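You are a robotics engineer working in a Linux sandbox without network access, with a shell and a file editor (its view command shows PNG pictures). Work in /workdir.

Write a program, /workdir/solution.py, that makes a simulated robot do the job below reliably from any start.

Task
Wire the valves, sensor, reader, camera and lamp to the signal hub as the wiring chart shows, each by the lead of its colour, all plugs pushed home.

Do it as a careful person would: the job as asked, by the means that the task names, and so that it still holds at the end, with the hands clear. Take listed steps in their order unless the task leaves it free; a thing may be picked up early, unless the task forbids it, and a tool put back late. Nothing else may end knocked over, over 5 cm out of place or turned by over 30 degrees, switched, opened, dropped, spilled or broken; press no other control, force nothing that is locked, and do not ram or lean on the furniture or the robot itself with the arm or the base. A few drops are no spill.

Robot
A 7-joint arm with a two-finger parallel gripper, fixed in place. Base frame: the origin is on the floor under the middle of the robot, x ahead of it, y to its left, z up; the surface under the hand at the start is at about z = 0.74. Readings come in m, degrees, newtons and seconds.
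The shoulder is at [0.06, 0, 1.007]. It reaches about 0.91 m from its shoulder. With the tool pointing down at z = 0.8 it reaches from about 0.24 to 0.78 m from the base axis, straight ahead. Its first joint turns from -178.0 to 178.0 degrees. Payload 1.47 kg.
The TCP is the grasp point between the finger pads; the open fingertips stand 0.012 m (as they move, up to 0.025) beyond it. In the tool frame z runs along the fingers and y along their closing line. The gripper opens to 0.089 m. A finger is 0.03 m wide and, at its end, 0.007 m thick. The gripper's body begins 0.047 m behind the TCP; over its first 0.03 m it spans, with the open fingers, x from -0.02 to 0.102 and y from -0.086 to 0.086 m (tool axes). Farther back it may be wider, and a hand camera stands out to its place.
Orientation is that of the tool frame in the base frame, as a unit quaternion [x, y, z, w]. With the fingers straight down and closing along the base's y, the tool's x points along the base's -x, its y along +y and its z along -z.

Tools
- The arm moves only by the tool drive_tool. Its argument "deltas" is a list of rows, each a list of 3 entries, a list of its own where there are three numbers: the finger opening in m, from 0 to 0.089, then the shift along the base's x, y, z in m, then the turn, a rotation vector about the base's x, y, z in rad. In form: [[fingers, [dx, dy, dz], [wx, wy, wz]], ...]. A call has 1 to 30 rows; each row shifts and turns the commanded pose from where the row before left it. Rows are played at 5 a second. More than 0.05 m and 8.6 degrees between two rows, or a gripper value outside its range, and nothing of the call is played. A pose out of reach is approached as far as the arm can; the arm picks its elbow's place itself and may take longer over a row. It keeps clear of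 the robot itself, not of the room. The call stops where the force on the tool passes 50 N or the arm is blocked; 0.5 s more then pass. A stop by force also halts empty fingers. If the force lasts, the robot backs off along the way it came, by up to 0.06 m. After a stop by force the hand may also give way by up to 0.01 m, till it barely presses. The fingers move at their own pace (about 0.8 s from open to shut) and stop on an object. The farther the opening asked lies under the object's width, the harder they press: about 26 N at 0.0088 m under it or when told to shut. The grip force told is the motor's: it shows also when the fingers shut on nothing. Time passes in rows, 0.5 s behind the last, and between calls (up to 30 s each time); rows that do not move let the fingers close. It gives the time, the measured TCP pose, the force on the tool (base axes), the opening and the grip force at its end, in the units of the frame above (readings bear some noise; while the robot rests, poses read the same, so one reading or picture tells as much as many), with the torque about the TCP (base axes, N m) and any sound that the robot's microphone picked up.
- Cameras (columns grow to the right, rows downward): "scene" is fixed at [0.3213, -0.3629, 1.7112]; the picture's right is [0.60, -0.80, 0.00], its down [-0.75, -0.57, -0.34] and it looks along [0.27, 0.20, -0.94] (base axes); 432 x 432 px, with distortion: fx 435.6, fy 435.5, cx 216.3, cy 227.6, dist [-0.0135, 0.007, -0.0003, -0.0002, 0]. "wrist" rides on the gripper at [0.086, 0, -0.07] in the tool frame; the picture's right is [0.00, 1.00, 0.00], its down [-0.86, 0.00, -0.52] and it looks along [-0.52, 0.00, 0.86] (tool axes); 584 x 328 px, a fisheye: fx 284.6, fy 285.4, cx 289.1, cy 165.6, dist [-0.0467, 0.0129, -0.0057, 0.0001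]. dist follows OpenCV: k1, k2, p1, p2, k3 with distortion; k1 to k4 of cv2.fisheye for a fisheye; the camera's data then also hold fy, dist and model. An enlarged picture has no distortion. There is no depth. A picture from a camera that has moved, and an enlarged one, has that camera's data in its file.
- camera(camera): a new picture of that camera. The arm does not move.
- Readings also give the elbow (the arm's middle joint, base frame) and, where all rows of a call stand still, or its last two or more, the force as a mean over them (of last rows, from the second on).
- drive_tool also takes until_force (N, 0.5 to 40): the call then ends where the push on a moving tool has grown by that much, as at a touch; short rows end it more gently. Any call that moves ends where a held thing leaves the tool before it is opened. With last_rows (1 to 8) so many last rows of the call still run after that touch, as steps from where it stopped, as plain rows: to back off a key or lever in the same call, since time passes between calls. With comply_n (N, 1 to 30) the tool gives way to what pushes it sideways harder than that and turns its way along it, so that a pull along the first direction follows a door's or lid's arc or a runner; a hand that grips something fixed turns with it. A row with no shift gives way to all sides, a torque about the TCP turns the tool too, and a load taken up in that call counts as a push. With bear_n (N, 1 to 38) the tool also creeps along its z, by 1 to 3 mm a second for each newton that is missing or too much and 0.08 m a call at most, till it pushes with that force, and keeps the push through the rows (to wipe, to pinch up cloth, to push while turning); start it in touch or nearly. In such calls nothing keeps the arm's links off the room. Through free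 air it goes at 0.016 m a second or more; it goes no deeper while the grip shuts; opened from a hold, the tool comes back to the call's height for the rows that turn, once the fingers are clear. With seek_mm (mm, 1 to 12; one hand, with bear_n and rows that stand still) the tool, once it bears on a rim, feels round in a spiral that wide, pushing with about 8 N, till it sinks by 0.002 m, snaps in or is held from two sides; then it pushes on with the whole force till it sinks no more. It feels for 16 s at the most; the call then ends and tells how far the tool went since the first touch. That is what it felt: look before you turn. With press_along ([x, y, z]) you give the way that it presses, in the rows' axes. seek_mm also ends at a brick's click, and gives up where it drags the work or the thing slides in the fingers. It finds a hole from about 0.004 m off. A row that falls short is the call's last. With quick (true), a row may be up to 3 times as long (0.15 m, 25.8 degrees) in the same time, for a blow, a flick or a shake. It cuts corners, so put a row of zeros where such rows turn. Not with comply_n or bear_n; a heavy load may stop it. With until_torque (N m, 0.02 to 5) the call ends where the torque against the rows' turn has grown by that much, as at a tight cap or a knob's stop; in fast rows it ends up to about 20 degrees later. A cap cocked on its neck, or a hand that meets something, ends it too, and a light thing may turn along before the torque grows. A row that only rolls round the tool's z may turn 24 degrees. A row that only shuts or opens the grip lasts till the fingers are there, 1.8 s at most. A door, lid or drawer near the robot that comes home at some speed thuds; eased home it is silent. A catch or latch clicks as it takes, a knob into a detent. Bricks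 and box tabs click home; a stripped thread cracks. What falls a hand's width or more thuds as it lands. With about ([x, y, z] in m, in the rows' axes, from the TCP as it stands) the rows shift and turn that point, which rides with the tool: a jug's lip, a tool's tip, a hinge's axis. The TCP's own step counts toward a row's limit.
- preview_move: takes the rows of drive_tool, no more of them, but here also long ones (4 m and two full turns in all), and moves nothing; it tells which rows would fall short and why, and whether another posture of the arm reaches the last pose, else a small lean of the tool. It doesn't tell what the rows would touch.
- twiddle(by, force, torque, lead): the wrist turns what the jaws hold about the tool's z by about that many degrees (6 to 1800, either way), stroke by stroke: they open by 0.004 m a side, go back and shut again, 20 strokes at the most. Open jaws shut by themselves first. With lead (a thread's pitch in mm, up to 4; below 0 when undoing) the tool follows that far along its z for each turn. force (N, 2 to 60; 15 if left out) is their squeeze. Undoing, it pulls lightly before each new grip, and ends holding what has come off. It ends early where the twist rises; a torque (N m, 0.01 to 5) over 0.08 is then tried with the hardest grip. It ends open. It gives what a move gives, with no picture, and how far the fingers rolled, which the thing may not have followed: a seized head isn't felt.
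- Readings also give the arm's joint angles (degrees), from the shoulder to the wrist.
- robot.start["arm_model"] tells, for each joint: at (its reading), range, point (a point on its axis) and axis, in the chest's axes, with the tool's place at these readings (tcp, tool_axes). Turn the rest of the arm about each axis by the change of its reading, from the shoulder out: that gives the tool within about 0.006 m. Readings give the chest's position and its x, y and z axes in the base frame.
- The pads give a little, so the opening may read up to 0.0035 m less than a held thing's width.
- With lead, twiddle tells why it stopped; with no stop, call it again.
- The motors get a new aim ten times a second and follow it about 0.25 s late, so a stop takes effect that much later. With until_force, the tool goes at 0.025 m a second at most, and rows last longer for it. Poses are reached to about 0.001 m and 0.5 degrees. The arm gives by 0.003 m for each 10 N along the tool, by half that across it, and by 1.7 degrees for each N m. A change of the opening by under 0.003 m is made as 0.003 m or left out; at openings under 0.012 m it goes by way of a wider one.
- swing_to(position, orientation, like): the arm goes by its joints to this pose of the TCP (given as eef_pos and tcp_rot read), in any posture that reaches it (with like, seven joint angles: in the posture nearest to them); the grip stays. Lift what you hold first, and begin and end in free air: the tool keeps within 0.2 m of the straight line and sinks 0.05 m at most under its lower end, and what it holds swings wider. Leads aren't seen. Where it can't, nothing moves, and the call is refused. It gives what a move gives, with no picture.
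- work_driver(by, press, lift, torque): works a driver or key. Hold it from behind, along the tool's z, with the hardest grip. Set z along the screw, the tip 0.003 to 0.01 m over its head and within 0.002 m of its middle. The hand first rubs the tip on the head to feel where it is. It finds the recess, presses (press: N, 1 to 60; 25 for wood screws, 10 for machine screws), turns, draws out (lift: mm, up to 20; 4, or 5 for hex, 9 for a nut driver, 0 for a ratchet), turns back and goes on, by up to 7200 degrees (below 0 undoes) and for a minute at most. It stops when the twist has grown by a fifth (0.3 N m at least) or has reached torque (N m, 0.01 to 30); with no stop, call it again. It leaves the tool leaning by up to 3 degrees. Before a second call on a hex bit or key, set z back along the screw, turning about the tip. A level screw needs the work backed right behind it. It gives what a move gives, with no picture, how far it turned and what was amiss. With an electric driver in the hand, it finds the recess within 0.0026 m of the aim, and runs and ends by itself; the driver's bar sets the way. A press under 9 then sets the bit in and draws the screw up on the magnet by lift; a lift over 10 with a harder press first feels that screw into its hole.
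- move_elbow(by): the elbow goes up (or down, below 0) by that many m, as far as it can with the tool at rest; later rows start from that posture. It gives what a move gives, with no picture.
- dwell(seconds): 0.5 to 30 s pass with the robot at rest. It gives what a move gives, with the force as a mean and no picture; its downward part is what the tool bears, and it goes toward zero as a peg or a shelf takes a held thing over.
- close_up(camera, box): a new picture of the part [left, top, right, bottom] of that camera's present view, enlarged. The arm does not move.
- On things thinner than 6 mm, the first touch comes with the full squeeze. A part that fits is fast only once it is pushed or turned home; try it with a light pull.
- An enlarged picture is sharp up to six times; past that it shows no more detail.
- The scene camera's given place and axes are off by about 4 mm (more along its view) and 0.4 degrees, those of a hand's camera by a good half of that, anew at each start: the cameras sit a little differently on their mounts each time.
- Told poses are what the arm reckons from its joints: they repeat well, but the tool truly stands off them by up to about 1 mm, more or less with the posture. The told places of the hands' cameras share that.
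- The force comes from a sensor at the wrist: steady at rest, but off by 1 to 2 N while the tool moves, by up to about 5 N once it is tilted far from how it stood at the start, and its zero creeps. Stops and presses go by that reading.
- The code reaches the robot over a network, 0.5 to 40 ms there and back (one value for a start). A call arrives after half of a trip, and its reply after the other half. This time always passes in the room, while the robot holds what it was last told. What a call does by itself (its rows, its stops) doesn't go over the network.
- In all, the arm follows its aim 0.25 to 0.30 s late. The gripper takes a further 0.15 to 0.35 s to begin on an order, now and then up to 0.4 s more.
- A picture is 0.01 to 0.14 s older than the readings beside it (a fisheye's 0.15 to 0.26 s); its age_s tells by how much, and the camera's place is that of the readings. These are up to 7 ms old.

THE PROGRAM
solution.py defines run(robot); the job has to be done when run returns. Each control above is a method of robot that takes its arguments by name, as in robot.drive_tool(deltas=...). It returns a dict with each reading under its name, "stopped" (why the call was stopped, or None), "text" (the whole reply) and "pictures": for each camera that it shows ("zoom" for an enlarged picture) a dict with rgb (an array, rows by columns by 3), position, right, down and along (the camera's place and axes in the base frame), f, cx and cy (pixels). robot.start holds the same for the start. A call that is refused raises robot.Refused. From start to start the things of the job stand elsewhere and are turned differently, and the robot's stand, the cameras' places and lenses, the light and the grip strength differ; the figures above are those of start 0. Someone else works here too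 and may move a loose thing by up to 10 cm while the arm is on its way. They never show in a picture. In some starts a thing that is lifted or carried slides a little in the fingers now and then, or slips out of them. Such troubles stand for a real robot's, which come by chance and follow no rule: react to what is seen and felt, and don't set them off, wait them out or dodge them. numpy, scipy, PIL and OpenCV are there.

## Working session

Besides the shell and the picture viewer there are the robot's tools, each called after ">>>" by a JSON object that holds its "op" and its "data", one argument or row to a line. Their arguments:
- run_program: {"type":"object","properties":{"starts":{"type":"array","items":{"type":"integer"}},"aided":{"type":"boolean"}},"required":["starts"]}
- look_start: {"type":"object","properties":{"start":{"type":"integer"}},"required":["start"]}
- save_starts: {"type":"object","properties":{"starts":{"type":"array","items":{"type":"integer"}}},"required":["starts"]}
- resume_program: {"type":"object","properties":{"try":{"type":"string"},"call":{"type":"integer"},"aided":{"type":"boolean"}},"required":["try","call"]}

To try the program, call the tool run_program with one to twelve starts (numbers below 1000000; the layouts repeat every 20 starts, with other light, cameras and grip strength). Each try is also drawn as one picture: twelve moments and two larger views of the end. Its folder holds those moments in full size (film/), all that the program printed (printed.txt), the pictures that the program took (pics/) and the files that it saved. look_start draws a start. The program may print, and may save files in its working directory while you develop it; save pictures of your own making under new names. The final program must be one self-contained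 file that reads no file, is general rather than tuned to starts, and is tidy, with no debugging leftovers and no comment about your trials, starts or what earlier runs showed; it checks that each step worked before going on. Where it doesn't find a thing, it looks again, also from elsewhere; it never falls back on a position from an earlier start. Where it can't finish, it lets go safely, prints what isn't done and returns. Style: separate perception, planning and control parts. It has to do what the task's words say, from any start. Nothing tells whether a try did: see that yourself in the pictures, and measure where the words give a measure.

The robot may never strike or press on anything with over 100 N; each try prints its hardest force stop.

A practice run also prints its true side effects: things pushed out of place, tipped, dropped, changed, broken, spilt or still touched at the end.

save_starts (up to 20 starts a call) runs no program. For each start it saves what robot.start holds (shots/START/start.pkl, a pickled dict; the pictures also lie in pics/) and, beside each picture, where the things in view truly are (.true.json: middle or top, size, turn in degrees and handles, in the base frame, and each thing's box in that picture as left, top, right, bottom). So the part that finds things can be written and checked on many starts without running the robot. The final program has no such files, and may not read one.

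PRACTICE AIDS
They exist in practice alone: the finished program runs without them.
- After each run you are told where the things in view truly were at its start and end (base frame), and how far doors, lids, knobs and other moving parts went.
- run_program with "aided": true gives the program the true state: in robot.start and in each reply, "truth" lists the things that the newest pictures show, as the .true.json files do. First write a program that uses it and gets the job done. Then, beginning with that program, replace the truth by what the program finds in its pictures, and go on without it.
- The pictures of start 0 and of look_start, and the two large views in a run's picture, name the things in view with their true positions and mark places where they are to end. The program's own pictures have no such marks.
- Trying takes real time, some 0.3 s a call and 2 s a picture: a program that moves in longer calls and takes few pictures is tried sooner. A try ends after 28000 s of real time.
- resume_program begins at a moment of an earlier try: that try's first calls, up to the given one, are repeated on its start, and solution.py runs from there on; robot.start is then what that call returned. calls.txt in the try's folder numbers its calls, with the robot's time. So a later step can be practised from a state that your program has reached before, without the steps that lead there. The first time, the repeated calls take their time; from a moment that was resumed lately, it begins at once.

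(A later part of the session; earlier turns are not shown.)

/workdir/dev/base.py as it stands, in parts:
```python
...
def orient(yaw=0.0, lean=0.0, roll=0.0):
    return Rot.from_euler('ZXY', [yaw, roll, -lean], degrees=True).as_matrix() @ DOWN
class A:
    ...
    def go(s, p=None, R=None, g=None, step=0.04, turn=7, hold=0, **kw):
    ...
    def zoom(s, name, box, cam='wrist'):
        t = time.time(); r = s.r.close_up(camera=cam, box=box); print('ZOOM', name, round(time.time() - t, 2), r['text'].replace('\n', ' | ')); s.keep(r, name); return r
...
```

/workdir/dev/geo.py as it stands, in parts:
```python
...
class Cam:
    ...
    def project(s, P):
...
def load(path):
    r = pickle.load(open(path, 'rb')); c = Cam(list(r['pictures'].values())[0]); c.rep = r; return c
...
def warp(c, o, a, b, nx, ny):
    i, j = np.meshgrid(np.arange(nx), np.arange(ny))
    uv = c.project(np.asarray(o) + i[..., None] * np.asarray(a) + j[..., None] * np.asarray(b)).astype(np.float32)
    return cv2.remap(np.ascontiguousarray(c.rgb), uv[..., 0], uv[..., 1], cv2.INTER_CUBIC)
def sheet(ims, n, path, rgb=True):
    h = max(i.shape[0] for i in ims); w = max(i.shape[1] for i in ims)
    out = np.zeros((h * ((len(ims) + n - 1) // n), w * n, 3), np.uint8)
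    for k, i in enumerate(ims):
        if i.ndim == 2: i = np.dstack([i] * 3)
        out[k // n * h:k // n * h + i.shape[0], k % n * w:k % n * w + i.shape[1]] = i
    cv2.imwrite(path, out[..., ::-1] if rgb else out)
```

>>> {"op": "run_program", "data": {
  "starts": [0],
  "aided": true
}}

```text
start 0: the program ran to its end; ended at 38 s after 41 calls; force stops 0; side effects: io black lead b is still touched; picture: runs/005_start0/film.png
truly, at the start (base frame, m): red lead middle [0.487, 0.058, 0.743]; red plug middle [0.596, 0.048, 0.747], turned -107.0 degrees; red plug middle [0.602, 0.024, 0.747], turned -101.0 degrees; blue lead middle [0.542, 0.125, 0.743]; blue plug middle [0.653, 0.168, 0.747], turned -82.0 degrees; blue plug middle [0.66, 0.116, 0.747], turned -82.0 degrees; yellow lead middle [0.527, -0.035, 0.743]; yellow plug middle [0.646, -0.015, 0.747], turned -93.0 degrees; yellow plug middle [0.643, -0.067, 0.747], turned -93.0 degrees; black lead middle [0.498, -0.149, 0.743]; black plug middle [0.61, -0.108, 0.747], turned -82.0 degrees; black plug middle [0.616, -0.159, 0.747], turned -82.0 degrees; green lead middle [0.54, -0.42, 0.743]; green plug middle [0.645, -0.365, 0.747], turned -75.0 degrees; green plug middle [0.658, -0.415, 0.747], turned -75.0 degrees; purple lead middle [0.472, -0.25, 0.743]
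truly, at the end (base frame, m): red lead middle [0.487, 0.058, 0.743]; red plug middle [0.596, 0.048, 0.747], turned -107.0 degrees; red plug middle [0.602, 0.024, 0.747], turned -101.0 degrees; blue lead middle [0.542, 0.125, 0.743]; blue plug middle [0.653, 0.168, 0.747], turned -82.0 degrees; blue plug middle [0.66, 0.116, 0.747], turned -82.0 degrees; yellow lead middle [0.527, -0.035, 0.743]; yellow plug middle [0.646, -0.015, 0.747], turned -93.0 degrees; yellow plug middle [0.643, -0.067, 0.747], turned -93.0 degrees; black lead middle [0.534, -0.14, 0.75]; black plug middle [0.613, -0.104, 0.747], turned -92.0 degrees; black plug middle [0.663, -0.117, 0.772], turned -90.0 degrees; green lead middle [0.54, -0.42, 0.743]; green plug middle [0.645, -0.365, 0.747], turned -75.0 degrees; green plug middle [0.658, -0.415, 0.747], turned -75.0 degrees; purple lead middle [0.472, -0.25, 0.743]
tcp_rot: [-0.069, 0.983, 0.011, 0.172] | force: [0.1, 0.2, 0.1] | mean force: [0.19, 0.07, -0.46] | moment: [0.0, 0.03, 0.0] | opening: 0.0335 | grip_force: 0.0 | joint angles: [-140.9, -53.7, 115.9, 114.5, 85.6, 49.6, 99.4] |  [] None
CAM low 1.53 taken
GO [ 0.6074 -0.1602  0.762 ] 1.15 time_s: 32.4 | eef_pos: [0.6081, -0.1603, 0.768] | tcp_rot: [-0.07, 0.983, 0.012, 0.172] | force: [0.1, 0.2, 0.6] | moment: [0.02, 0.07, 0.02] | opening: 0.0335 | grip_force: 0.2 | joint angles: [-141.1, -54.0, 116.2, 114.4, 86.0, 49.5, 99.1] |  ["stopped in row 8: the force on the tool changed by as much as was asked; the commanded pose now lies on the row's line, as far along as the tool got"] stopped in row 8: the force on the tool changed by as much as was asked; the commanded pose now lies on the row's line, as far along as the tool got
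GO [ 0.6081 -0.1603  0.771 ] 1.08 time_s: 33.5 | eef_pos: [0.6078, -0.1604, 0.7712] | tcp_rot: [-0.069, 0.983, 0.011, 0.172] | force: [0.1, 0.1, 0.0] | mean force: [0.05, 0.12, 0.01] | moment: [-0.01, 0.03, 0.0] | opening: 0.0335 | grip_force: 0.1 | joint angles: [-140.8, -53.7, 115.8, 114.6, 85.7, 49.6, 99.4] |  [] None
GO [ 0.6081 -0.1603  0.771 ] 1.47 time_s: 35.3 | eef_pos: [0.6077, -0.1605, 0.7712] | tcp_rot: [-0.069, 0.982, 0.014, 0.177] | force: [0.0, 0.2, -0.3] | mean force: [0.06, 0.15, -0.15] | moment: [0.01, 0.01, 0.01] | opening: 0.0192 | grip_force: 25.8 | joint angles: [-141.0, -53.5, 116.0, 114.8, 86.2, 49.6, 98.8] |  [] None
ZOOM held0 1.64 3.96 times; it has an f, cx and cy of its own
GO [ 0.6081 -0.1603  0.821 ] 1.62 time_s: 36.6 | eef_pos: [0.6078, -0.1604, 0.8208] | tcp_rot: [-0.069, 0.982, 0.014, 0.177] | force: [0.2, 0.1, -0.3] | mean force: [-0.05, 0.25, -0.06] | moment: [0.02, 0.05, 0.01] | opening: 0.0192 | grip_force: 25.9 | joint angles: [-137.1, -49.4, 109.7, 115.5, 79.5, 52.5, 103.1] |  [] None
CAM held1w 1.47 taken
ZOOM held1 1.42 3.96 times; it has an f, cx and cy of its own
OFF [np.float64(0.02500404277430652), np.float64(0.00018788099177952588), np.float64(-0.023499999999999962)]
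GO [ 0.654  -0.1162  0.7955] 1.94 time_s: 38.2 | eef_pos: [0.6536, -0.1156, 0.7947] | tcp_rot: [-0.001, 0.984, -0.001, 0.176] | force: [0.0, 0.0, -0.2] | mean force: [0.4, 0.17, -0.2] | moment: [0.01, 0.02, 0.03] | opening: 0.0192 | grip_force: 25.5 | joint angles: [-135.3, -56.6, 113.6, 108.8, 82.1, 48.7, 118.5] |  [] None
CAM held2w 1.62 taken
ZOOM held2 1.34 3.96 times; it has an f, cx and cy of its own
CAM scene 0.85 taken
```

```bash
cd /workdir/dev; head -c 3000 ../runs/005_start0/printed.txt | cut -c1-330; python3 -c "
from geo import *
D='../runs/005_start0/'
sheet([load(D+f'{n}.pkl').rgb[::-1,::-1] for n in ('held0','held1','held2','hoverw','held1w','held2w')],3,'a.png')
sheet([load(D+f'{n}.pkl').rgb[::-1,::-1][:440] for n in ('c0','c1','c2','c3','c4','c5')],3,'b.png')
"
```

```text
SWING time_s: 6.2 | eef_pos: [0.5, -0.0995, 1.0001] | tcp_rot: [0.0, 0.985, 0.0, 0.173] | force: [0.0, 0.3, 0.1] | moment: [-0.02, 0.04, 0.0] | opening: 0.0887 | grip_force: 0.0 | joint angles: [-91.8, -46.9, 61.3, 131.7, 57.2, 66.7, 125.2] | elbow: [0.112, 0.195, 1.226] | chest position: [-0.0001, 0.0001, 1.007] | chest axes: [
GO [ 0.6613 -0.096   0.974 ] 1.69 time_s: 8.3 | eef_pos: [0.6616, -0.0962, 0.9742] | tcp_rot: [0.002, 0.999, -0.001, -0.043] | force: [-0.2, -0.1, -0.1] | mean force: [0.18, 0.15, 0.03] | moment: [0.03, -0.02, -0.01] | opening: 0.0887 | grip_force: 0.0 | joint angles: [-150.7, -53.2, 107.3, 66.8, 47.2, 95.0, 148.0] |  [] None
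CAM c0w 1.52 taken
ZOOM c0 1.57 1.51 times; it has an f, cx and cy of its own
GO [ 0.5384 -0.096   0.9714] 1.13 time_s: 10.3 | eef_pos: [0.5383, -0.0958, 0.9714] | tcp_rot: [-0.002, 0.984, 0.001, 0.175] | force: [0.0, 0.2, -0.1] | mean force: [-0.45, 0.16, 0.14] | moment: [-0.01, 0.01, 0.0] | opening: 0.0887 | grip_force: 0.1 | joint angles: [-96.8, -40.3, 72.2, 128.5, 57.4, 58.0, 127.6] |  [] None
CAM c1w 1.38 taken
ZOOM c1 1.39 1.51 times; it has an f, cx and cy of its own
GO [ 0.5185 -0.096   0.8802] 1.1 time_s: 12.3 | eef_pos: [0.5184, -0.0958, 0.8798] | tcp_rot: [-0.001, 0.934, 0.0, 0.357] | force: [0.2, 0.6, -0.1] | mean force: [0.17, 0.59, -0.41] | moment: [-0.03, 0.04, -0.05] | opening: 0.0887 | grip_force: 0.0 | joint angles: [-91.6, -30.5, 81.9, 147.0, 108.7, 30.8, 82.6] |  [] None
CAM c2w 1.75 taken
ZOOM c2 1.27 1.52 times; it has an f, cx and cy of its own
GO [ 0.6471 -0.096   0.8718] 1.23 time_s: 14.3 | eef_pos: [0.6473, -0.0957, 0.8713] | tcp_rot: [-0.001, 0.976, 0.0, 0.217] | force: [-0.1, 0.3, -0.1] | mean force: [0.41, 0.34, -0.17] | moment: [-0.01, 0.02, -0.01] | opening: 0.0887 | grip_force: 0.2 | joint angles: [-126.4, -45.1, 107.5, 114.8, 75.3, 44.5, 121.5] |  [] None
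CAM c3w 1.5 taken
ZOOM c3 1.23 1.52 times; it has an f, cx and cy of its own
GO [ 0.6184 -0.163   0.9053] 1.19 time_s: 16.5 | eef_pos: [0.6191, -0.1632, 0.9054] | tcp_rot: [-0.292, 0.932, 0.066, 0.205] | force: [0.3, -0.1, -0.3] | mean force: [0.28, 0.08, -0.25] | moment: [0.06, 0.06, 0.03] | opening: 0.0887 | grip_force: 0.1 | joint angles: [-145.5, -37.2, 110.5, 107.3, 66.7, 64.6, 83.0] |  [] None
CAM c4w 1.46 taken
ZOOM c4 1.26 1.51 times; it has an f, cx and cy of its own
GO [ 0.6129 -0.0376  0.9053] 1.7 time_s: 19.8 | eef_pos: [0.6141, -0.0379, 0.9052] | tcp_rot: [0.253, 0.943, -0.057, 0.208] | force: [-0.1, 0.4, 0.0] | mean force: [-0.25, 0.56, 0.05] | moment: [-0.05, 0.0, -0.02] | opening: 0.0887 | grip_force: 0.1 | joint angles: [-104.1, -55.7, 92.4, 120.8, 65.6, 46.9, 168.1] |  [] None
CAM c5w 3.21 taken
ZOOM c5 2.6 1.51 times; it has an f, cx and cy of its own
GO [0.6045 0.13   0.885 ] 1.18 time_s: 21.9 | eef_pos: [0.6053, 0.1295, 0.8843] | tcp_rot: [-0.001, 0.966, 0.0, 0.26] | force: [0.1, 0.2, 0.0] | mean force: [0.08, 0.51, -0.08] | moment: [0.0, 0.05, -
```

View /workdir/dev/a.png

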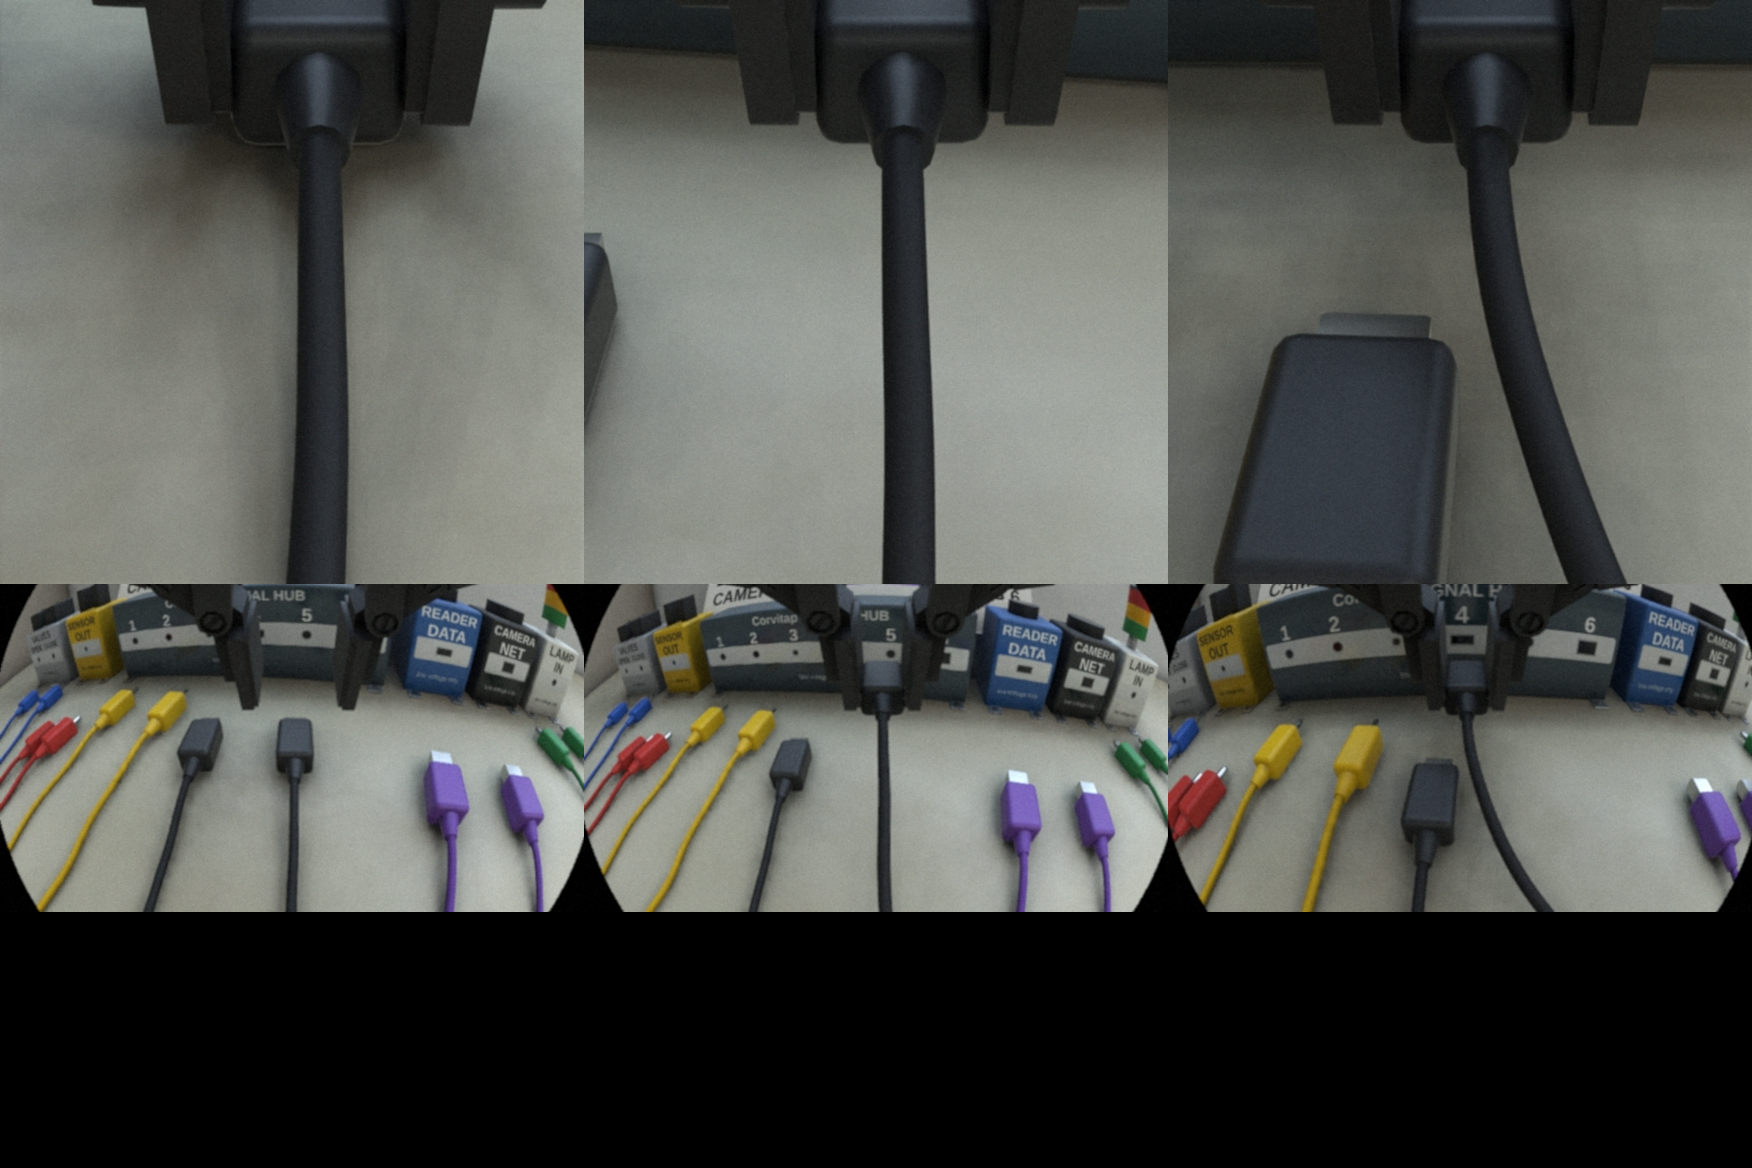

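View /workdir/dev/b.png

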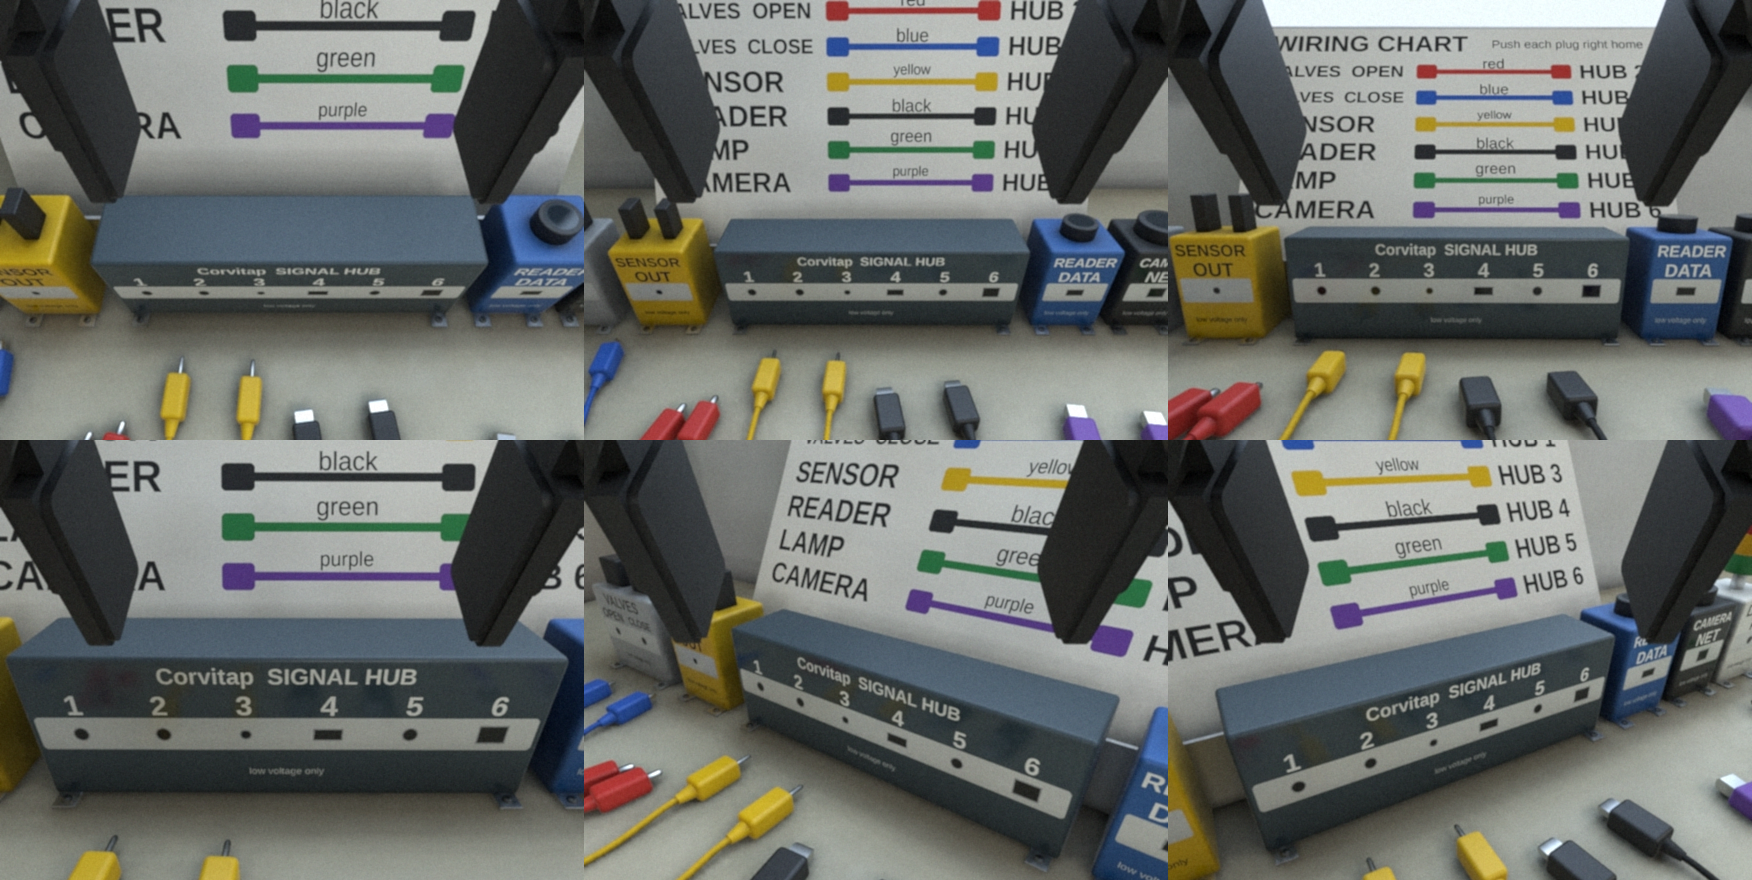

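```bash
cd /workdir/dev; cat > ba.py <<'EOF'
from geo import *
from scipy.optimize import least_squares
from scipy import ndimage as ndi
import copy
D='../runs/005_start0/'
def adj(c,e):
    d=copy.copy(c); d.pos=c.pos+c.R@e[:3]; d.R=c.R@Rot.from_rotvec(e[3:]).as_matrix(); return d
Y=np.array([.26,.22,.178,.1,.06,.02,-.02,-.06,-.1,-.17,-.235,-.3]); Y[0]=.265; Y[1]=.222
S=np.c_[np.full(12,.714),Y-.096,np.full(12,.782)]
S[0,1]=.2; S[1,1]=.155
def spot(c,P,half=.012):
    s=.0002; n=int(2*half/s)+1; m=71
    o=P+[0,half,.007]
    uv=c.project(np.array([o,o+[0,-2*half,-.014]])); h,w=c.rgb.shape[:2]
    if (uv<0).any() or (uv>[w-1,h-1]).any(): return None
    g=warp(c,o,[0,-s,0],[0,0,-s],n,m).astype(np.float32).mean(2)
    hi=np.percentile(g,75); lo=ndi.gaussian_filter(g,3).min()
    lab,k=ndi.label(g<(hi+lo)/2); best=None
    for i in range(1,k+1):
        b=lab==i
        if b[0].any() or b[-1].any() or b[:,0].any() or b[:,-1].any() or b.sum()*s*s<6e-6: continue
        wgt=np.clip((hi*.9-g)/(hi*.9-lo*1.3),0,1)*ndi.binary_dilation(b,iterations=5)
        v,u=ndi.center_of_mass(wgt); ys,xs=np.nonzero(b)
        best=(c.project(o+[0,-u*s,-v*s]),(np.ptp(xs)+1)*s*1e3,(np.ptp(ys)+1)*s*1e3)
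    return best
names=[f'c{k}' for k in range(6)]+['e0','e1']
cams=[load(D+n+'.pkl') for n in names]
G=np.array([2.5,-3.1,-2.7,2.8,-5,8.8])*1e-3
c=adj(cams[6],G); sheet([warp(c,[.714,.26,.84],[0,-.0003,0],[0,0,-.0003],900,350),warp(adj(cams[7],G),[.714,-.18,.84],[0,-.0003,0],[0,0,-.0003],900,350)],2,'a.png')
E=np.zeros((len(cams),6))
for it in range(3):
    obs=[]
    for i,c in enumerate(cams):
        for j in range(12):
            r=spot(adj(c,G+E[i]),S[j],.016 if it==0 else .012)
            if r: obs.append((i,j,r[0],r[1:]))
    S0=S.copy()
    def res(x):
        G=x[:6]; S=x[6:42].reshape(-1,3); E=x[42:].reshape(-1,6); cc=[adj(c,G+e) for c,e in zip(cams,E)]
        return np.r_[np.concatenate([(cc[i].project(S[j])-u)/.15 for i,j,u,_ in obs]),(E/np.r_[[.0003]*3,[.0006]*3]).ravel(),G/np.r_[[.003]*3,[.006]*3],((S-S0)/.01).ravel(),(S[:,0]-S[3:9,0].mean())/.001]
    s=least_squares(res,np.r_[G,S.ravel(),E.ravel()],x_scale=.001,loss='soft_l1'); G=s.x[:6]; S=s.x[6:42].reshape(-1,3); E=s.x[42:].reshape(-1,6)
    print(len(obs),np.std(s.fun[:2*len(obs)])*.15,G*1e3)
print('sd',np.sqrt(np.diag(np.linalg.inv(s.jac.T@s.jac)))[:6]*1e3)
print(S*1e3); print(E*1e3); print(np.diff(S[:,1])*1e3)
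for j in range(12): print(j,[(i,round(z[0],1),round(z[1],1)) for i,jj,u,z in obs if jj==j])
EOF
python3 ba.py
```

```text
12 0.014227557484757947 [ 1.6795 -2.8907  0.6613 -0.2667  3.1727  4.2848]
46 0.04749772979544305 [ 1.3896 -2.509  -3.0584  3.2447  2.4048 -1.945 ]
53 1.0922942054063052 [ 1.4162 -2.0862 -3.295   3.5751  2.4388 -2.9821]
sd [0.7541 0.6641 0.5606 1.1132 1.3918 1.0141]
[[ 708.8679  204.5659  779.7161]
 [ 708.8901  160.4897  779.7652]
 [ 708.9648   85.3829  779.8735]
 [ 709.0876    7.3406  779.9283]
 [ 709.1616  -32.6793  779.9852]
 [ 709.1829  -72.6876  780.033 ]
 [ 709.2987 -112.698   780.013 ]
 [ 709.4537 -152.6938  780.077 ]
 [ 709.5354 -192.6674  780.0743]
 [ 707.2029 -248.7827  796.7886]
 [ 710.0607 -320.7737  791.3717]
 [ 709.2896 -398.4849  780.4176]]
[[-0.1594 -0.1716 -0.0307  0.2525  0.1529 -0.2138]
 [ 0.3005  0.1146  0.1299 -0.2258  0.3545  1.079 ]
 [-0.138  -0.1976 -0.1812  0.2174 -0.5111  0.0056]
 [-0.1335  0.171   0.0735 -0.1281 -0.1241 -0.1791]
 [-0.0025 -0.0757  0.0372  0.1246 -0.0934 -0.0145]
 [ 0.0968  0.0721 -0.0406 -0.1518  0.0476 -0.1472]
 [ 0.0337 -0.0503  0.0112  0.0496  0.0405 -0.0785]
 [ 0.0671  0.0992 -0.0353 -0.0952  0.0852  0.0519]]
[-44.0762 -75.1068 -78.0424 -40.0198 -40.0083 -40.0104 -39.9958 -39.9737 -56.1152 -71.9911 -77.7112]
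0 [(4, np.float64(6.6), np.float64(6.2)), (6, np.float64(6.6), np.float64(6.6))]
1 [(4, np.float64(6.4), np.float64(6.2)), (6, np.float64(6.6), np.float64(6.6))]
2 [(0, np.float64(4.8), np.float64(4.8)), (1, np.float64(4.4), np.float64(4.2)), (2, np.float64(4.6), np.float64(4.6)), (4, np.float64(4.4), np.float64(4.4)), (6, np.float64(4.6), np.float64(4.6))]
3 [(0, np.float64(6.2), np.float64(5.8)), (1, np.float64(6.2), np.float64(6.2)), (2, np.float64(6.4), np.float64(6.4)), (3, np.float64(6.6), np.float64(6.6)), (4, np.float64(6.2), np.float64(6.6)), (5, np.float64(6.8), np.float64(6.6)), (6, np.float64(6.6), np.float64(6.6))]
4 [(0, np.float64(6.2), np.float64(5.8)), (1, np.float64(6.2), np.float64(6.4)), (2, np.float64(6.6), np.float64(6.4)), (3, np.float64(7.0), np.float64(6.6)), (4, np.float64(6.2), np.float64(6.6)), (5, np.float64(6.6), np.float64(6.6))]
5 [(0, np.float64(4.6), np.float64(4.8)), (1, np.float64(4.4), np.float64(4.2)), (2, np.float64(4.4), np.float64(4.4)), (3, np.float64(4.8), np.float64(4.4)), (4, np.float64(4.6), np.float64(4.2)), (5, np.float64(4.6), np.float64(4.2))]
6 [(0, np.float64(13.4), np.float64(5.4)), (1, np.float64(13.4), np.float64(5.6)), (2, np.float64(13.4), np.float64(5.6)), (3, np.float64(13.6), np.float64(5.8)), (4, np.float64(13.4), np.float64(5.8)), (5, np.float64(13.4), np.float64(6.0))]
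7 [(0, np.float64(6.2), np.float64(6.0)), (1, np.float64(6.2), np.float64(6.2)), (2, np.float64(6.6), np.float64(6.6)), (3, np.float64(6.6), np.float64(6.6)), (4, np.float64(6.6), np.float64(6.6)), (5, np.float64(6.2), np.float64(6.4))]
8 [(0, np.float64(13.2), np.float64(8.6)), (1, np.float64(12.8), np.float64(8.8)), (2, np.float64(12.8), np.float64(9.0)), (3, np.float64(13.2), np.float64(9.4)), (4, np.float64(13.2), np.float64(9.4)), (5, np.float64(13.0), np.float64(9.2)), (7, np.float64(13.2), np.float64(9.4))]
9 [(0, np.float64(5.6), np.float64(3.6)), (1, np.float64(3.4), np.float64(5.0)), (2, np.float64(3.4), np.float64(5.6))]
10 [(1, np.float64(5.0), np.float64(6.2)), (5, np.float64(5.6), np.float64(3.8))]
11 [(7, np.float64(6.6), np.float64(6.4))]
```

View /workdir/dev/a.png

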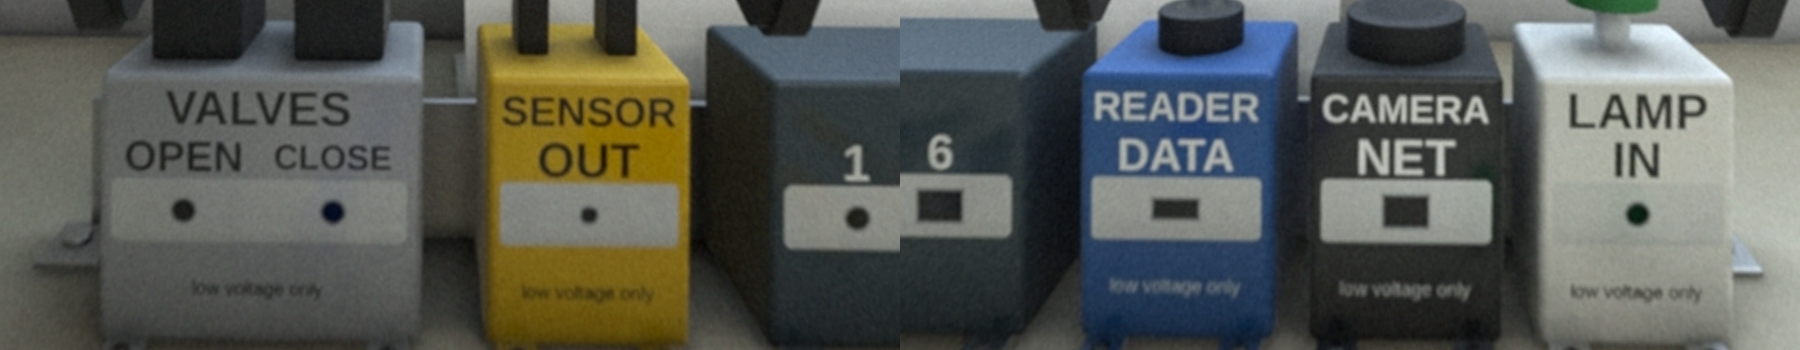

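```bash
cd /workdir; cat dev/base.py > solution.py; cat >> solution.py <<'EOF'
import io, contextlib
def run(robot):
    r = robot.dwell(seconds=0.5)
    robot.start.update(r)
    a = A(robot); a.g = 0.0; a.p = np.array([0.654, -0.1162, 0.7955]); a.R = R = orient(0, 20)
    off = np.array([0.026 + 0.009, 0.0, -0.0235])
    S = np.array([0.7093, -0.1127, 0.780])
    a.zoom('held', [222, 175, 362, 315])
    for dy, dz in [(0, 0), (0, 1), (0, 2), (0, 3), (0, -1), (0, -2), (0, -3), (0.7, 0), (1.4, 0), (2.1, 0), (2.8, 0), (-0.7, 0), (-1.4, 0), (-2.1, 0), (-2.8, 0)]:
        with contextlib.redirect_stdout(io.StringIO()):
            p = S - off + [0, dy / 1000, dz / 1000]
            a.go(p - [0.004, 0, 0], R, hold=2)
            a.go(p + [0.005, 0, 0], R, step=0.001, until_force=5)
            st = a.last['stopped']
            r = robot.dwell(seconds=0.5)
            a.go(a.p - [0.008, 0, 0], R, step=0.004)
        print('TRY', dy, dz, np.round((np.array(r['eef_pos']) - p) * 1000, 1), r['mean force'], r['moment'], bool(st))
    p = S - off
    a.go(p - [0.004, 0, 0], R, hold=2)
    a.zoom('held_b', [222, 175, 362, 315])
    for k in range(5):
        a.go(p + [0.016, 0, 0], R, step=0.001, until_force=5)
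        print(robot.dwell(seconds=0.5)['text'].split('joint')[0].replace('\n', ' | '))
    a.zoom('in', [222, 175, 362, 315])
    a.go(a.p - [0.004, 0, 0], R, step=0.0005, until_force=25, hold=2)
    a.go(a.p - [0.001, 0, 0], R, hold=2)
    a.go(a.p - [0.001, 0, 0], R, hold=2)
    a.go(a.p - [0.001, 0, 0], R, hold=2)
    a.go(a.p - [0.001, 0, 0], R, hold=2)
    a.go(a.p - [0.001, 0, 0], R, hold=2)
    a.go(a.p - [0.001, 0, 0], R, hold=2)
EOF
```

```text
(no output)
```

>>> {"op": "resume_program", "data": {
  "try": "005_start0",
  "call": 41,
  "aided": true
}}

```text
start 0: the program ran to its end; ended at 150 s after 82 calls; force stops 0; side effects: io black lead b is still touched; picture: runs/006_start0/film.png
truly, at the start (base frame, m): red lead middle [0.487, 0.058, 0.743]; red plug middle [0.596, 0.048, 0.747], turned -107.0 degrees; red plug middle [0.602, 0.024, 0.747], turned -101.0 degrees; blue lead middle [0.542, 0.125, 0.743]; blue plug middle [0.653, 0.168, 0.747], turned -82.0 degrees; blue plug middle [0.66, 0.116, 0.747], turned -82.0 degrees; yellow lead middle [0.527, -0.035, 0.743]; yellow plug middle [0.646, -0.015, 0.747], turned -93.0 degrees; yellow plug middle [0.643, -0.067, 0.747], turned -93.0 degrees; black lead middle [0.498, -0.149, 0.743]; black plug middle [0.61, -0.108, 0.747], turned -82.0 degrees; black plug middle [0.616, -0.159, 0.747], turned -82.0 degrees; green lead middle [0.54, -0.42, 0.743]; green plug middle [0.645, -0.365, 0.747], turned -75.0 degrees; green plug middle [0.658, -0.415, 0.747], turned -75.0 degrees; purple lead middle [0.472, -0.25, 0.743]
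truly, at the end (base frame, m): red lead middle [0.487, 0.058, 0.743]; red plug middle [0.596, 0.048, 0.747], turned -107.0 degrees; red plug middle [0.602, 0.024, 0.747], turned -101.0 degrees; blue lead middle [0.542, 0.125, 0.743]; blue plug middle [0.653, 0.168, 0.747], turned -82.0 degrees; blue plug middle [0.66, 0.116, 0.747], turned -82.0 degrees; yellow lead middle [0.527, -0.035, 0.743]; yellow plug middle [0.646, -0.015, 0.747], turned -93.0 degrees; yellow plug middle [0.643, -0.067, 0.747], turned -93.0 degrees; black lead middle [0.562, -0.105, 0.752]; black plug middle [0.673, -0.084, 0.747], turned -93.0 degrees; black plug middle [0.678, -0.113, 0.78], turned -90.0 degrees; green lead middle [0.54, -0.42, 0.743]; green plug middle [0.645, -0.365, 0.747], turned -75.0 degrees; green plug middle [0.658, -0.415, 0.747], turned -75.0 degrees; purple lead middle [0.472, -0.25, 0.743]
72] | force: [-3.0, -0.4, -0.2] | mean force: [-2.8, -0.37, -0.22] | moment: [-0.02, 0.05, -0.03] | opening: 0.0189 | grip_force: 26.2 | 
ZOOM in 2.77 3.60 times; it has an f, cx and cy of its own
GO [ 0.6734 -0.1129  0.8038] 8.46 time_s: 143.1 | eef_pos: [0.6742, -0.1119, 0.8039] | tcp_rot: [0.0, 0.984, -0.002, 0.176] | force: [-0.1, 0.2, -0.3] | mean force: [-0.23, 0.34, -0.3] | moment: [-0.01, -0.02, 0.0] | opening: 0.0189 | grip_force: 26.1 | joint angles: [-136.1, -59.3, 112.1, 104.3, 81.4, 51.4, 122.0] |  [] None
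GO [ 0.6724 -0.1129  0.8038] 2.99 time_s: 144.3 | eef_pos: [0.6733, -0.1124, 0.8041] | tcp_rot: [0.0, 0.984, -0.002, 0.176] | force: [-0.2, 0.4, -0.2] | mean force: [-0.21, 0.38, -0.21] | moment: [-0.04, 0.0, -0.01] | opening: 0.0189 | grip_force: 26.0 | joint angles: [-136.1, -59.2, 112.1, 104.4, 81.5, 51.4, 121.9] |  [] None
GO [ 0.6714 -0.1129  0.8038] 3.23 time_s: 145.4 | eef_pos: [0.672, -0.1122, 0.8042] | tcp_rot: [0.0, 0.984, -0.002, 0.176] | force: [-0.3, 0.3, -0.3] | mean force: [-0.22, 0.22, -0.28] | moment: [-0.02, -0.02, -0.01] | opening: 0.0189 | grip_force: 25.8 | joint angles: [-135.9, -59.1, 112.0, 104.8, 81.5, 51.3, 121.7] |  [] None
GO [ 0.6704 -0.1129  0.8038] 3.34 time_s: 146.5 | eef_pos: [0.6715, -0.1121, 0.8039] | tcp_rot: [0.0, 0.984, -0.003, 0.176] | force: [-0.1, 0.2, -0.3] | mean force: [-0.22, 0.24, -0.31] | moment: [-0.01, 0.0, -0.01] | opening: 0.0189 | grip_force: 25.8 | joint angles: [-135.8, -59.1, 112.0, 104.9, 81.6, 51.3, 121.7] |  [] None
GO [ 0.6694 -0.1129  0.8038] 2.84 time_s: 147.7 | eef_pos: [0.6699, -0.1118, 0.8035] | tcp_rot: [0.0, 0.984, -0.002, 0.176] | force: [-0.2, 0.2, -0.3] | mean force: [-0.26, 0.21, -0.23] | moment: [-0.01, 0.01, 0.0] | opening: 0.0189 | grip_force: 26.0 | joint angles: [-135.6, -59.0, 111.9, 105.2, 81.6, 51.2, 121.5] |  [] None
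GO [ 0.6684 -0.1129  0.8038] 3.32 time_s: 148.8 | eef_pos: [0.6694, -0.1124, 0.8034] | tcp_rot: [0.0, 0.984, -0.002, 0.176] | force: [0.0, 0.3, -0.3] | mean force: [-0.15, 0.27, -0.29] | moment: [-0.02, 0.0, -0.02] | opening: 0.0189 | grip_force: 26.0 | joint angles: [-135.6, -58.9, 111.9, 105.4, 81.7, 51.2, 121.4] |  [] None
GO [ 0.6674 -0.1129  0.8038] 4.03 time_s: 149.9 | eef_pos: [0.6688, -0.1119, 0.8034] | tcp_rot: [0.0, 0.984, -0.002, 0.176] | force: [-0.2, 0.4, -0.3] | mean force: [-0.23, 0.38, -0.27] | moment: [-0.04, -0.02, -0.02] | opening: 0.0189 | grip_force: 25.6 | joint angles: [-135.4, -58.9, 111.9, 105.6, 81.7, 51.1, 121.4] |  [] None
```

```bash
cd /workdir; d=$(ls -d runs/* | tail -1); echo $d; sed -E 's/\| joint angles[^|]*//; s/tcp_rot/q/' $d/printed.txt | cut -c1-330
```

```text
runs/006_start0
ZOOM held 1.78 3.60 times; it has an f, cx and cy of its own
TRY 0 0 [ 2.4 -0.7  0.2] [-2.2, -0.26, 0.14] [-0.01, 0.06, -0.01] True
TRY 0 1 [ 1.9  0.4 -0.7] [-1.34, -1.25, -0.12] [-0.05, 0.04, -0.07] True
TRY 0 2 [ 1.6  0.4 -1.1] [-1.67, -0.49, -3.56] [-0.07, 0.19, -0.04] True
TRY 0 3 [0.9 0.1 1.4] [-0.5, 0.04, -0.06] [-0.03, 0.02, -0.02] True
TRY 0 -1 [0.4 0.2 0.7] [-0.33, 0.24, -0.2] [-0.02, 0.0, 0.0] True
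TRY 0 -2 [ 1.   0.1 -0.7] [-0.54, 0.45, -0.14] [-0.03, 0.0, -0.01] True
TRY 0 -3 [ 0.9 -0.2  0.1] [-0.63, 0.32, -0.19] [-0.02, -0.01, 0.0] True
TRY 0.7 0 [1.  0.6 0.2] [-0.42, 0.41, -0.19] [-0.02, 0.02, 0.0] True
TRY 1.4 0 [ 1.1 -0.5  0.4] [-1.33, -0.81, -0.16] [-0.06, 0.0, -0.06] True
TRY 2.1 0 [ 0.9  0.9 -0.2] [-0.34, 0.34, -0.17] [-0.02, -0.01, 0.01] True
TRY 2.8 0 [0.9 0.2 0.7] [-0.43, 0.38, -0.27] [-0.05, -0.01, -0.02] True
TRY -0.7 0 [2.8 0.  0.3] [-1.67, 0.33, -0.25] [-0.03, 0.04, 0.0] True
TRY -1.4 0 [2.7 0.7 0.4] [-1.85, 0.46, -0.13] [-0.03, 0.01, -0.02] True
TRY -2.1 0 [1.2 0.4 0.2] [-0.76, 0.55, 0.03] [-0.03, 0.0, -0.01] True
TRY -2.8 0 [ 1.  -0.9 -0.5] [-0.66, 0.14, -0.11] [-0.01, -0.02, -0.01] True
GO [ 0.6703 -0.1127  0.8035] 4.38 time_s: 127.1 | eef_pos: [0.67, -0.1116, 0.8035] | q: [0.0, 0.985, 0.002, 0.172] | force: [-0.3, 0.1, -0.2] | mean force: [-0.28, 0.2, -0.27] | moment: [0.01, -0.01, 0.02] | opening: 0.0189 | grip_force: 26.0 |  [] None
ZOOM held_b 2.28 3.60 times; it has an f, cx and cy of its own
GO [ 0.6903 -0.1127  0.8035] 6.32 time_s: 129.0 | eef_pos: [0.6751, -0.1125, 0.8039] | q: [-0.001, 0.985, 0.003, 0.172] | force: [-0.3, 0.4, -0.2] | moment: [-0.04, -0.02, -0.01] | opening: 0.0189 | grip_force: 26.1 |  ["stopped in row 7: the force on the tool changed by as much as was asked; the commanded pose now lies on the r
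time_s: 130.0 | eef_pos: [0.6751, -0.1127, 0.8038] | q: [0.0, 0.985, 0.002, 0.172] | force: [-0.4, 0.3, -0.3] | mean force: [-0.31, 0.3, -0.31] | moment: [-0.02, -0.03, 0.0] | opening: 0.0189 | grip_force: 25.9 | 
GO [ 0.6903 -0.1127  0.8035] 6.55 time_s: 131.9 | eef_pos: [0.677, -0.1128, 0.8039] | q: [0.0, 0.985, 0.002, 0.171] | force: [-1.9, 0.1, -0.2] | moment: [-0.03, -0.01, -0.01] | opening: 0.0189 | grip_force: 25.7 |  ["stopped in row 6: the force on the tool changed by as much as was asked; the commanded pose now lies on the row's
time_s: 132.9 | eef_pos: [0.677, -0.1128, 0.804] | q: [0.001, 0.985, 0.002, 0.171] | force: [-2.9, -0.4, 0.1] | mean force: [-2.55, -0.22, -0.08] | moment: [-0.02, 0.02, -0.02] | opening: 0.0189 | grip_force: 25.9 | 
GO [ 0.6903 -0.1127  0.8035] 6.09 time_s: 134.6 | eef_pos: [0.6783, -0.1131, 0.8042] | q: [0.001, 0.986, 0.002, 0.169] | force: [0.5, -0.6, -0.3] | moment: [-0.02, -0.04, -0.02] | opening: 0.0189 | grip_force: 26.1 |  ["stopped in row 6: the force on the tool changed by as much as was asked; the commanded pose now lies on the ro
time_s: 135.6 | eef_pos: [0.6769, -0.1127, 0.8038] | q: [0.002, 0.985, 0.0, 0.172] | force: [-2.5, -0.6, 0.4] | mean force: [-0.44, -0.81, -0.14] | moment: [-0.03, 0.04, -0.04] | opening: 0.0189 | grip_force: 25.6 | 
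GO [ 0.6903 -0.1127  0.8035] 4.36 time_s: 136.9 | eef_pos: [0.6771, -0.1128, 0.8038] | q: [0.001, 0.985, 0.001, 0.172] | force: [-2.4, 0.1, 0.4] | moment: [-0.03, 0.04, -0.02] | opening: 0.0189 | grip_force: 26.1 |  ["stopped in row 4: the force on the tool changed by as much as was asked; the commanded pose now lies on the row'
time_s: 137.9 | eef_pos: [0.6771, -0.1127, 0.8038] | q: [0.002, 0.985, 0.001, 0.172] | force: [-2.9, -0.5, 0.2] | mean force: [-2.76, -0.37, 0.09] | moment: [-0.02, 0.03, -0.04] | opening: 0.0189 | grip_force: 25.6 | 
GO [ 0.6903 -0.1127  0.8035] 3.43 time_s: 139.3 | eef_pos: [0.6774, -0.1129, 0.8038] | q: [0.001, 0.985, 0.001, 0.172] | force: [-2.3, 0.0, -0.3] | moment: [-0.02, 0.03, -0.01] | opening: 0.0189 | grip_force: 26.1 |  ["stopped in row 4: the force on the tool changed by as much as was asked; the commanded pose now lies on the row
time_s: 140.3 | eef_pos: [0.6774, -0.1129, 0.8038] | q: [0.002, 0.985, 0.001, 0.172] | force: [-3.0, -0.4, -0.2] | mean force: [-2.8, -0.37, -0.22] | moment: [-0.02, 0.05, -0.03] | opening: 0.0189 | grip_force: 26.2 | 
ZOOM in 2.77 3.60 times; it has an f, cx and cy of its own
GO [ 0.6734 -0.1129  0.8038] 8.46 time_s: 143.1 | eef_pos: [0.6742, -0.1119, 0.8039] | q: [0.0, 0.984, -0.002, 0.176] | force: [-0.1, 0.2, -0.3] | mean force: [-0.23, 0.34, -0.3] | moment: [-0.01, -0.02, 0.0] | opening: 0.0189 | grip_force: 26.1 |  [] None
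GO [ 0.6724 -0.1129  0.8038] 2.99 time_s: 144.3 | eef_pos: [0.6733, -0.1124, 0.8041] | q: [0.0, 0.984, -0.002, 0.176] | force: [-0.2, 0.4, -0.2] | mean force: [-0.21, 0.38, -0.21] | moment: [-0.04, 0.0, -0.01] | opening: 0.0189 | grip_force: 26.0 |  [] None
GO [ 0.6714 -0.1129  0.8038] 3.23 time_s: 145.4 | eef_pos: [0.672, -0.1122, 0.8042] | q: [0.0, 0.984, -0.002, 0.176] | force: [-0.3, 0.3, -0.3] | mean force: [-0.22, 0.22, -0.28] | moment: [-0.02, -0.02, -0.01] | opening: 0.0189 | grip_force: 25.8 |  [] None
GO [ 0.6704 -0.1129  0.8038] 3.34 time_s: 146.5 | eef_pos: [0.6715, -0.1121, 0.8039] | q: [0.0, 0.984, -0.003, 0.176] | force: [-0.1, 0.2, -0.3] | mean force: [-0.22, 0.24, -0.31] | moment: [-0.01, 0.0, -0.01] | opening: 0.0189 | grip_force: 25.8 |  [] None
GO [ 0.6694 -0.1129  0.8038] 2.84 time_s: 147.7 | eef_pos: [0.6699, -0.1118, 0.8035] | q: [0.0, 0.984, -0.002, 0.176] | force: [-0.2, 0.2, -0.3] | mean force: [-0.26, 0.21, -0.23] | moment: [-0.01, 0.01, 0.0] | opening: 0.0189 | grip_force: 26.0 |  [] None
GO [ 0.6684 -0.1129  0.8038] 3.32 time_s: 148.8 | eef_pos: [0.6694, -0.1124, 0.8034] | q: [0.0, 0.984, -0.002, 0.176] | force: [0.0, 0.3, -0.3] | mean force: [-0.15, 0.27, -0.29] | moment: [-0.02, 0.0, -0.02] | opening: 0.0189 | grip_force: 26.0 |  [] None
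GO [ 0.6674 -0.1129  0.8038] 4.03 time_s: 149.9 | eef_pos: [0.6688, -0.1119, 0.8034] | q: [0.0, 0.984, -0.002, 0.176] | force: [-0.2, 0.4, -0.3] | mean force: [-0.23, 0.38, -0.27] | moment: [-0.04, -0.02, -0.02] | opening: 0.0189 | grip_force: 25.6 |  [] None
```

```bash
cd /workdir; cat dev/base.py > solution.py; cat >> solution.py <<'EOF'
def run(robot):
    r = robot.dwell(seconds=0.5)
    robot.start.update(r)
    a = A(robot); a.g = 0.0; a.p = np.array([0.654, -0.1162, 0.7955]); a.R = R = orient(0, 20)
    off = np.array([0.026 + 0.009, 0.0, -0.0235])
    S = np.array([0.7093, -0.1127, 0.780])
    p = S - off
    a.go(p - [0.004, 0, 0], R, hold=2)
    for k in range(9):
        a.go(a.p + [0.002, 0, 0], R, hold=0)
    a.zoom('in', [222, 175, 362, 315])
    for k in range(5):
        a.go(a.p - [0.002, 0, 0], R, hold=0)
EOF
```

```text
(no output)
```

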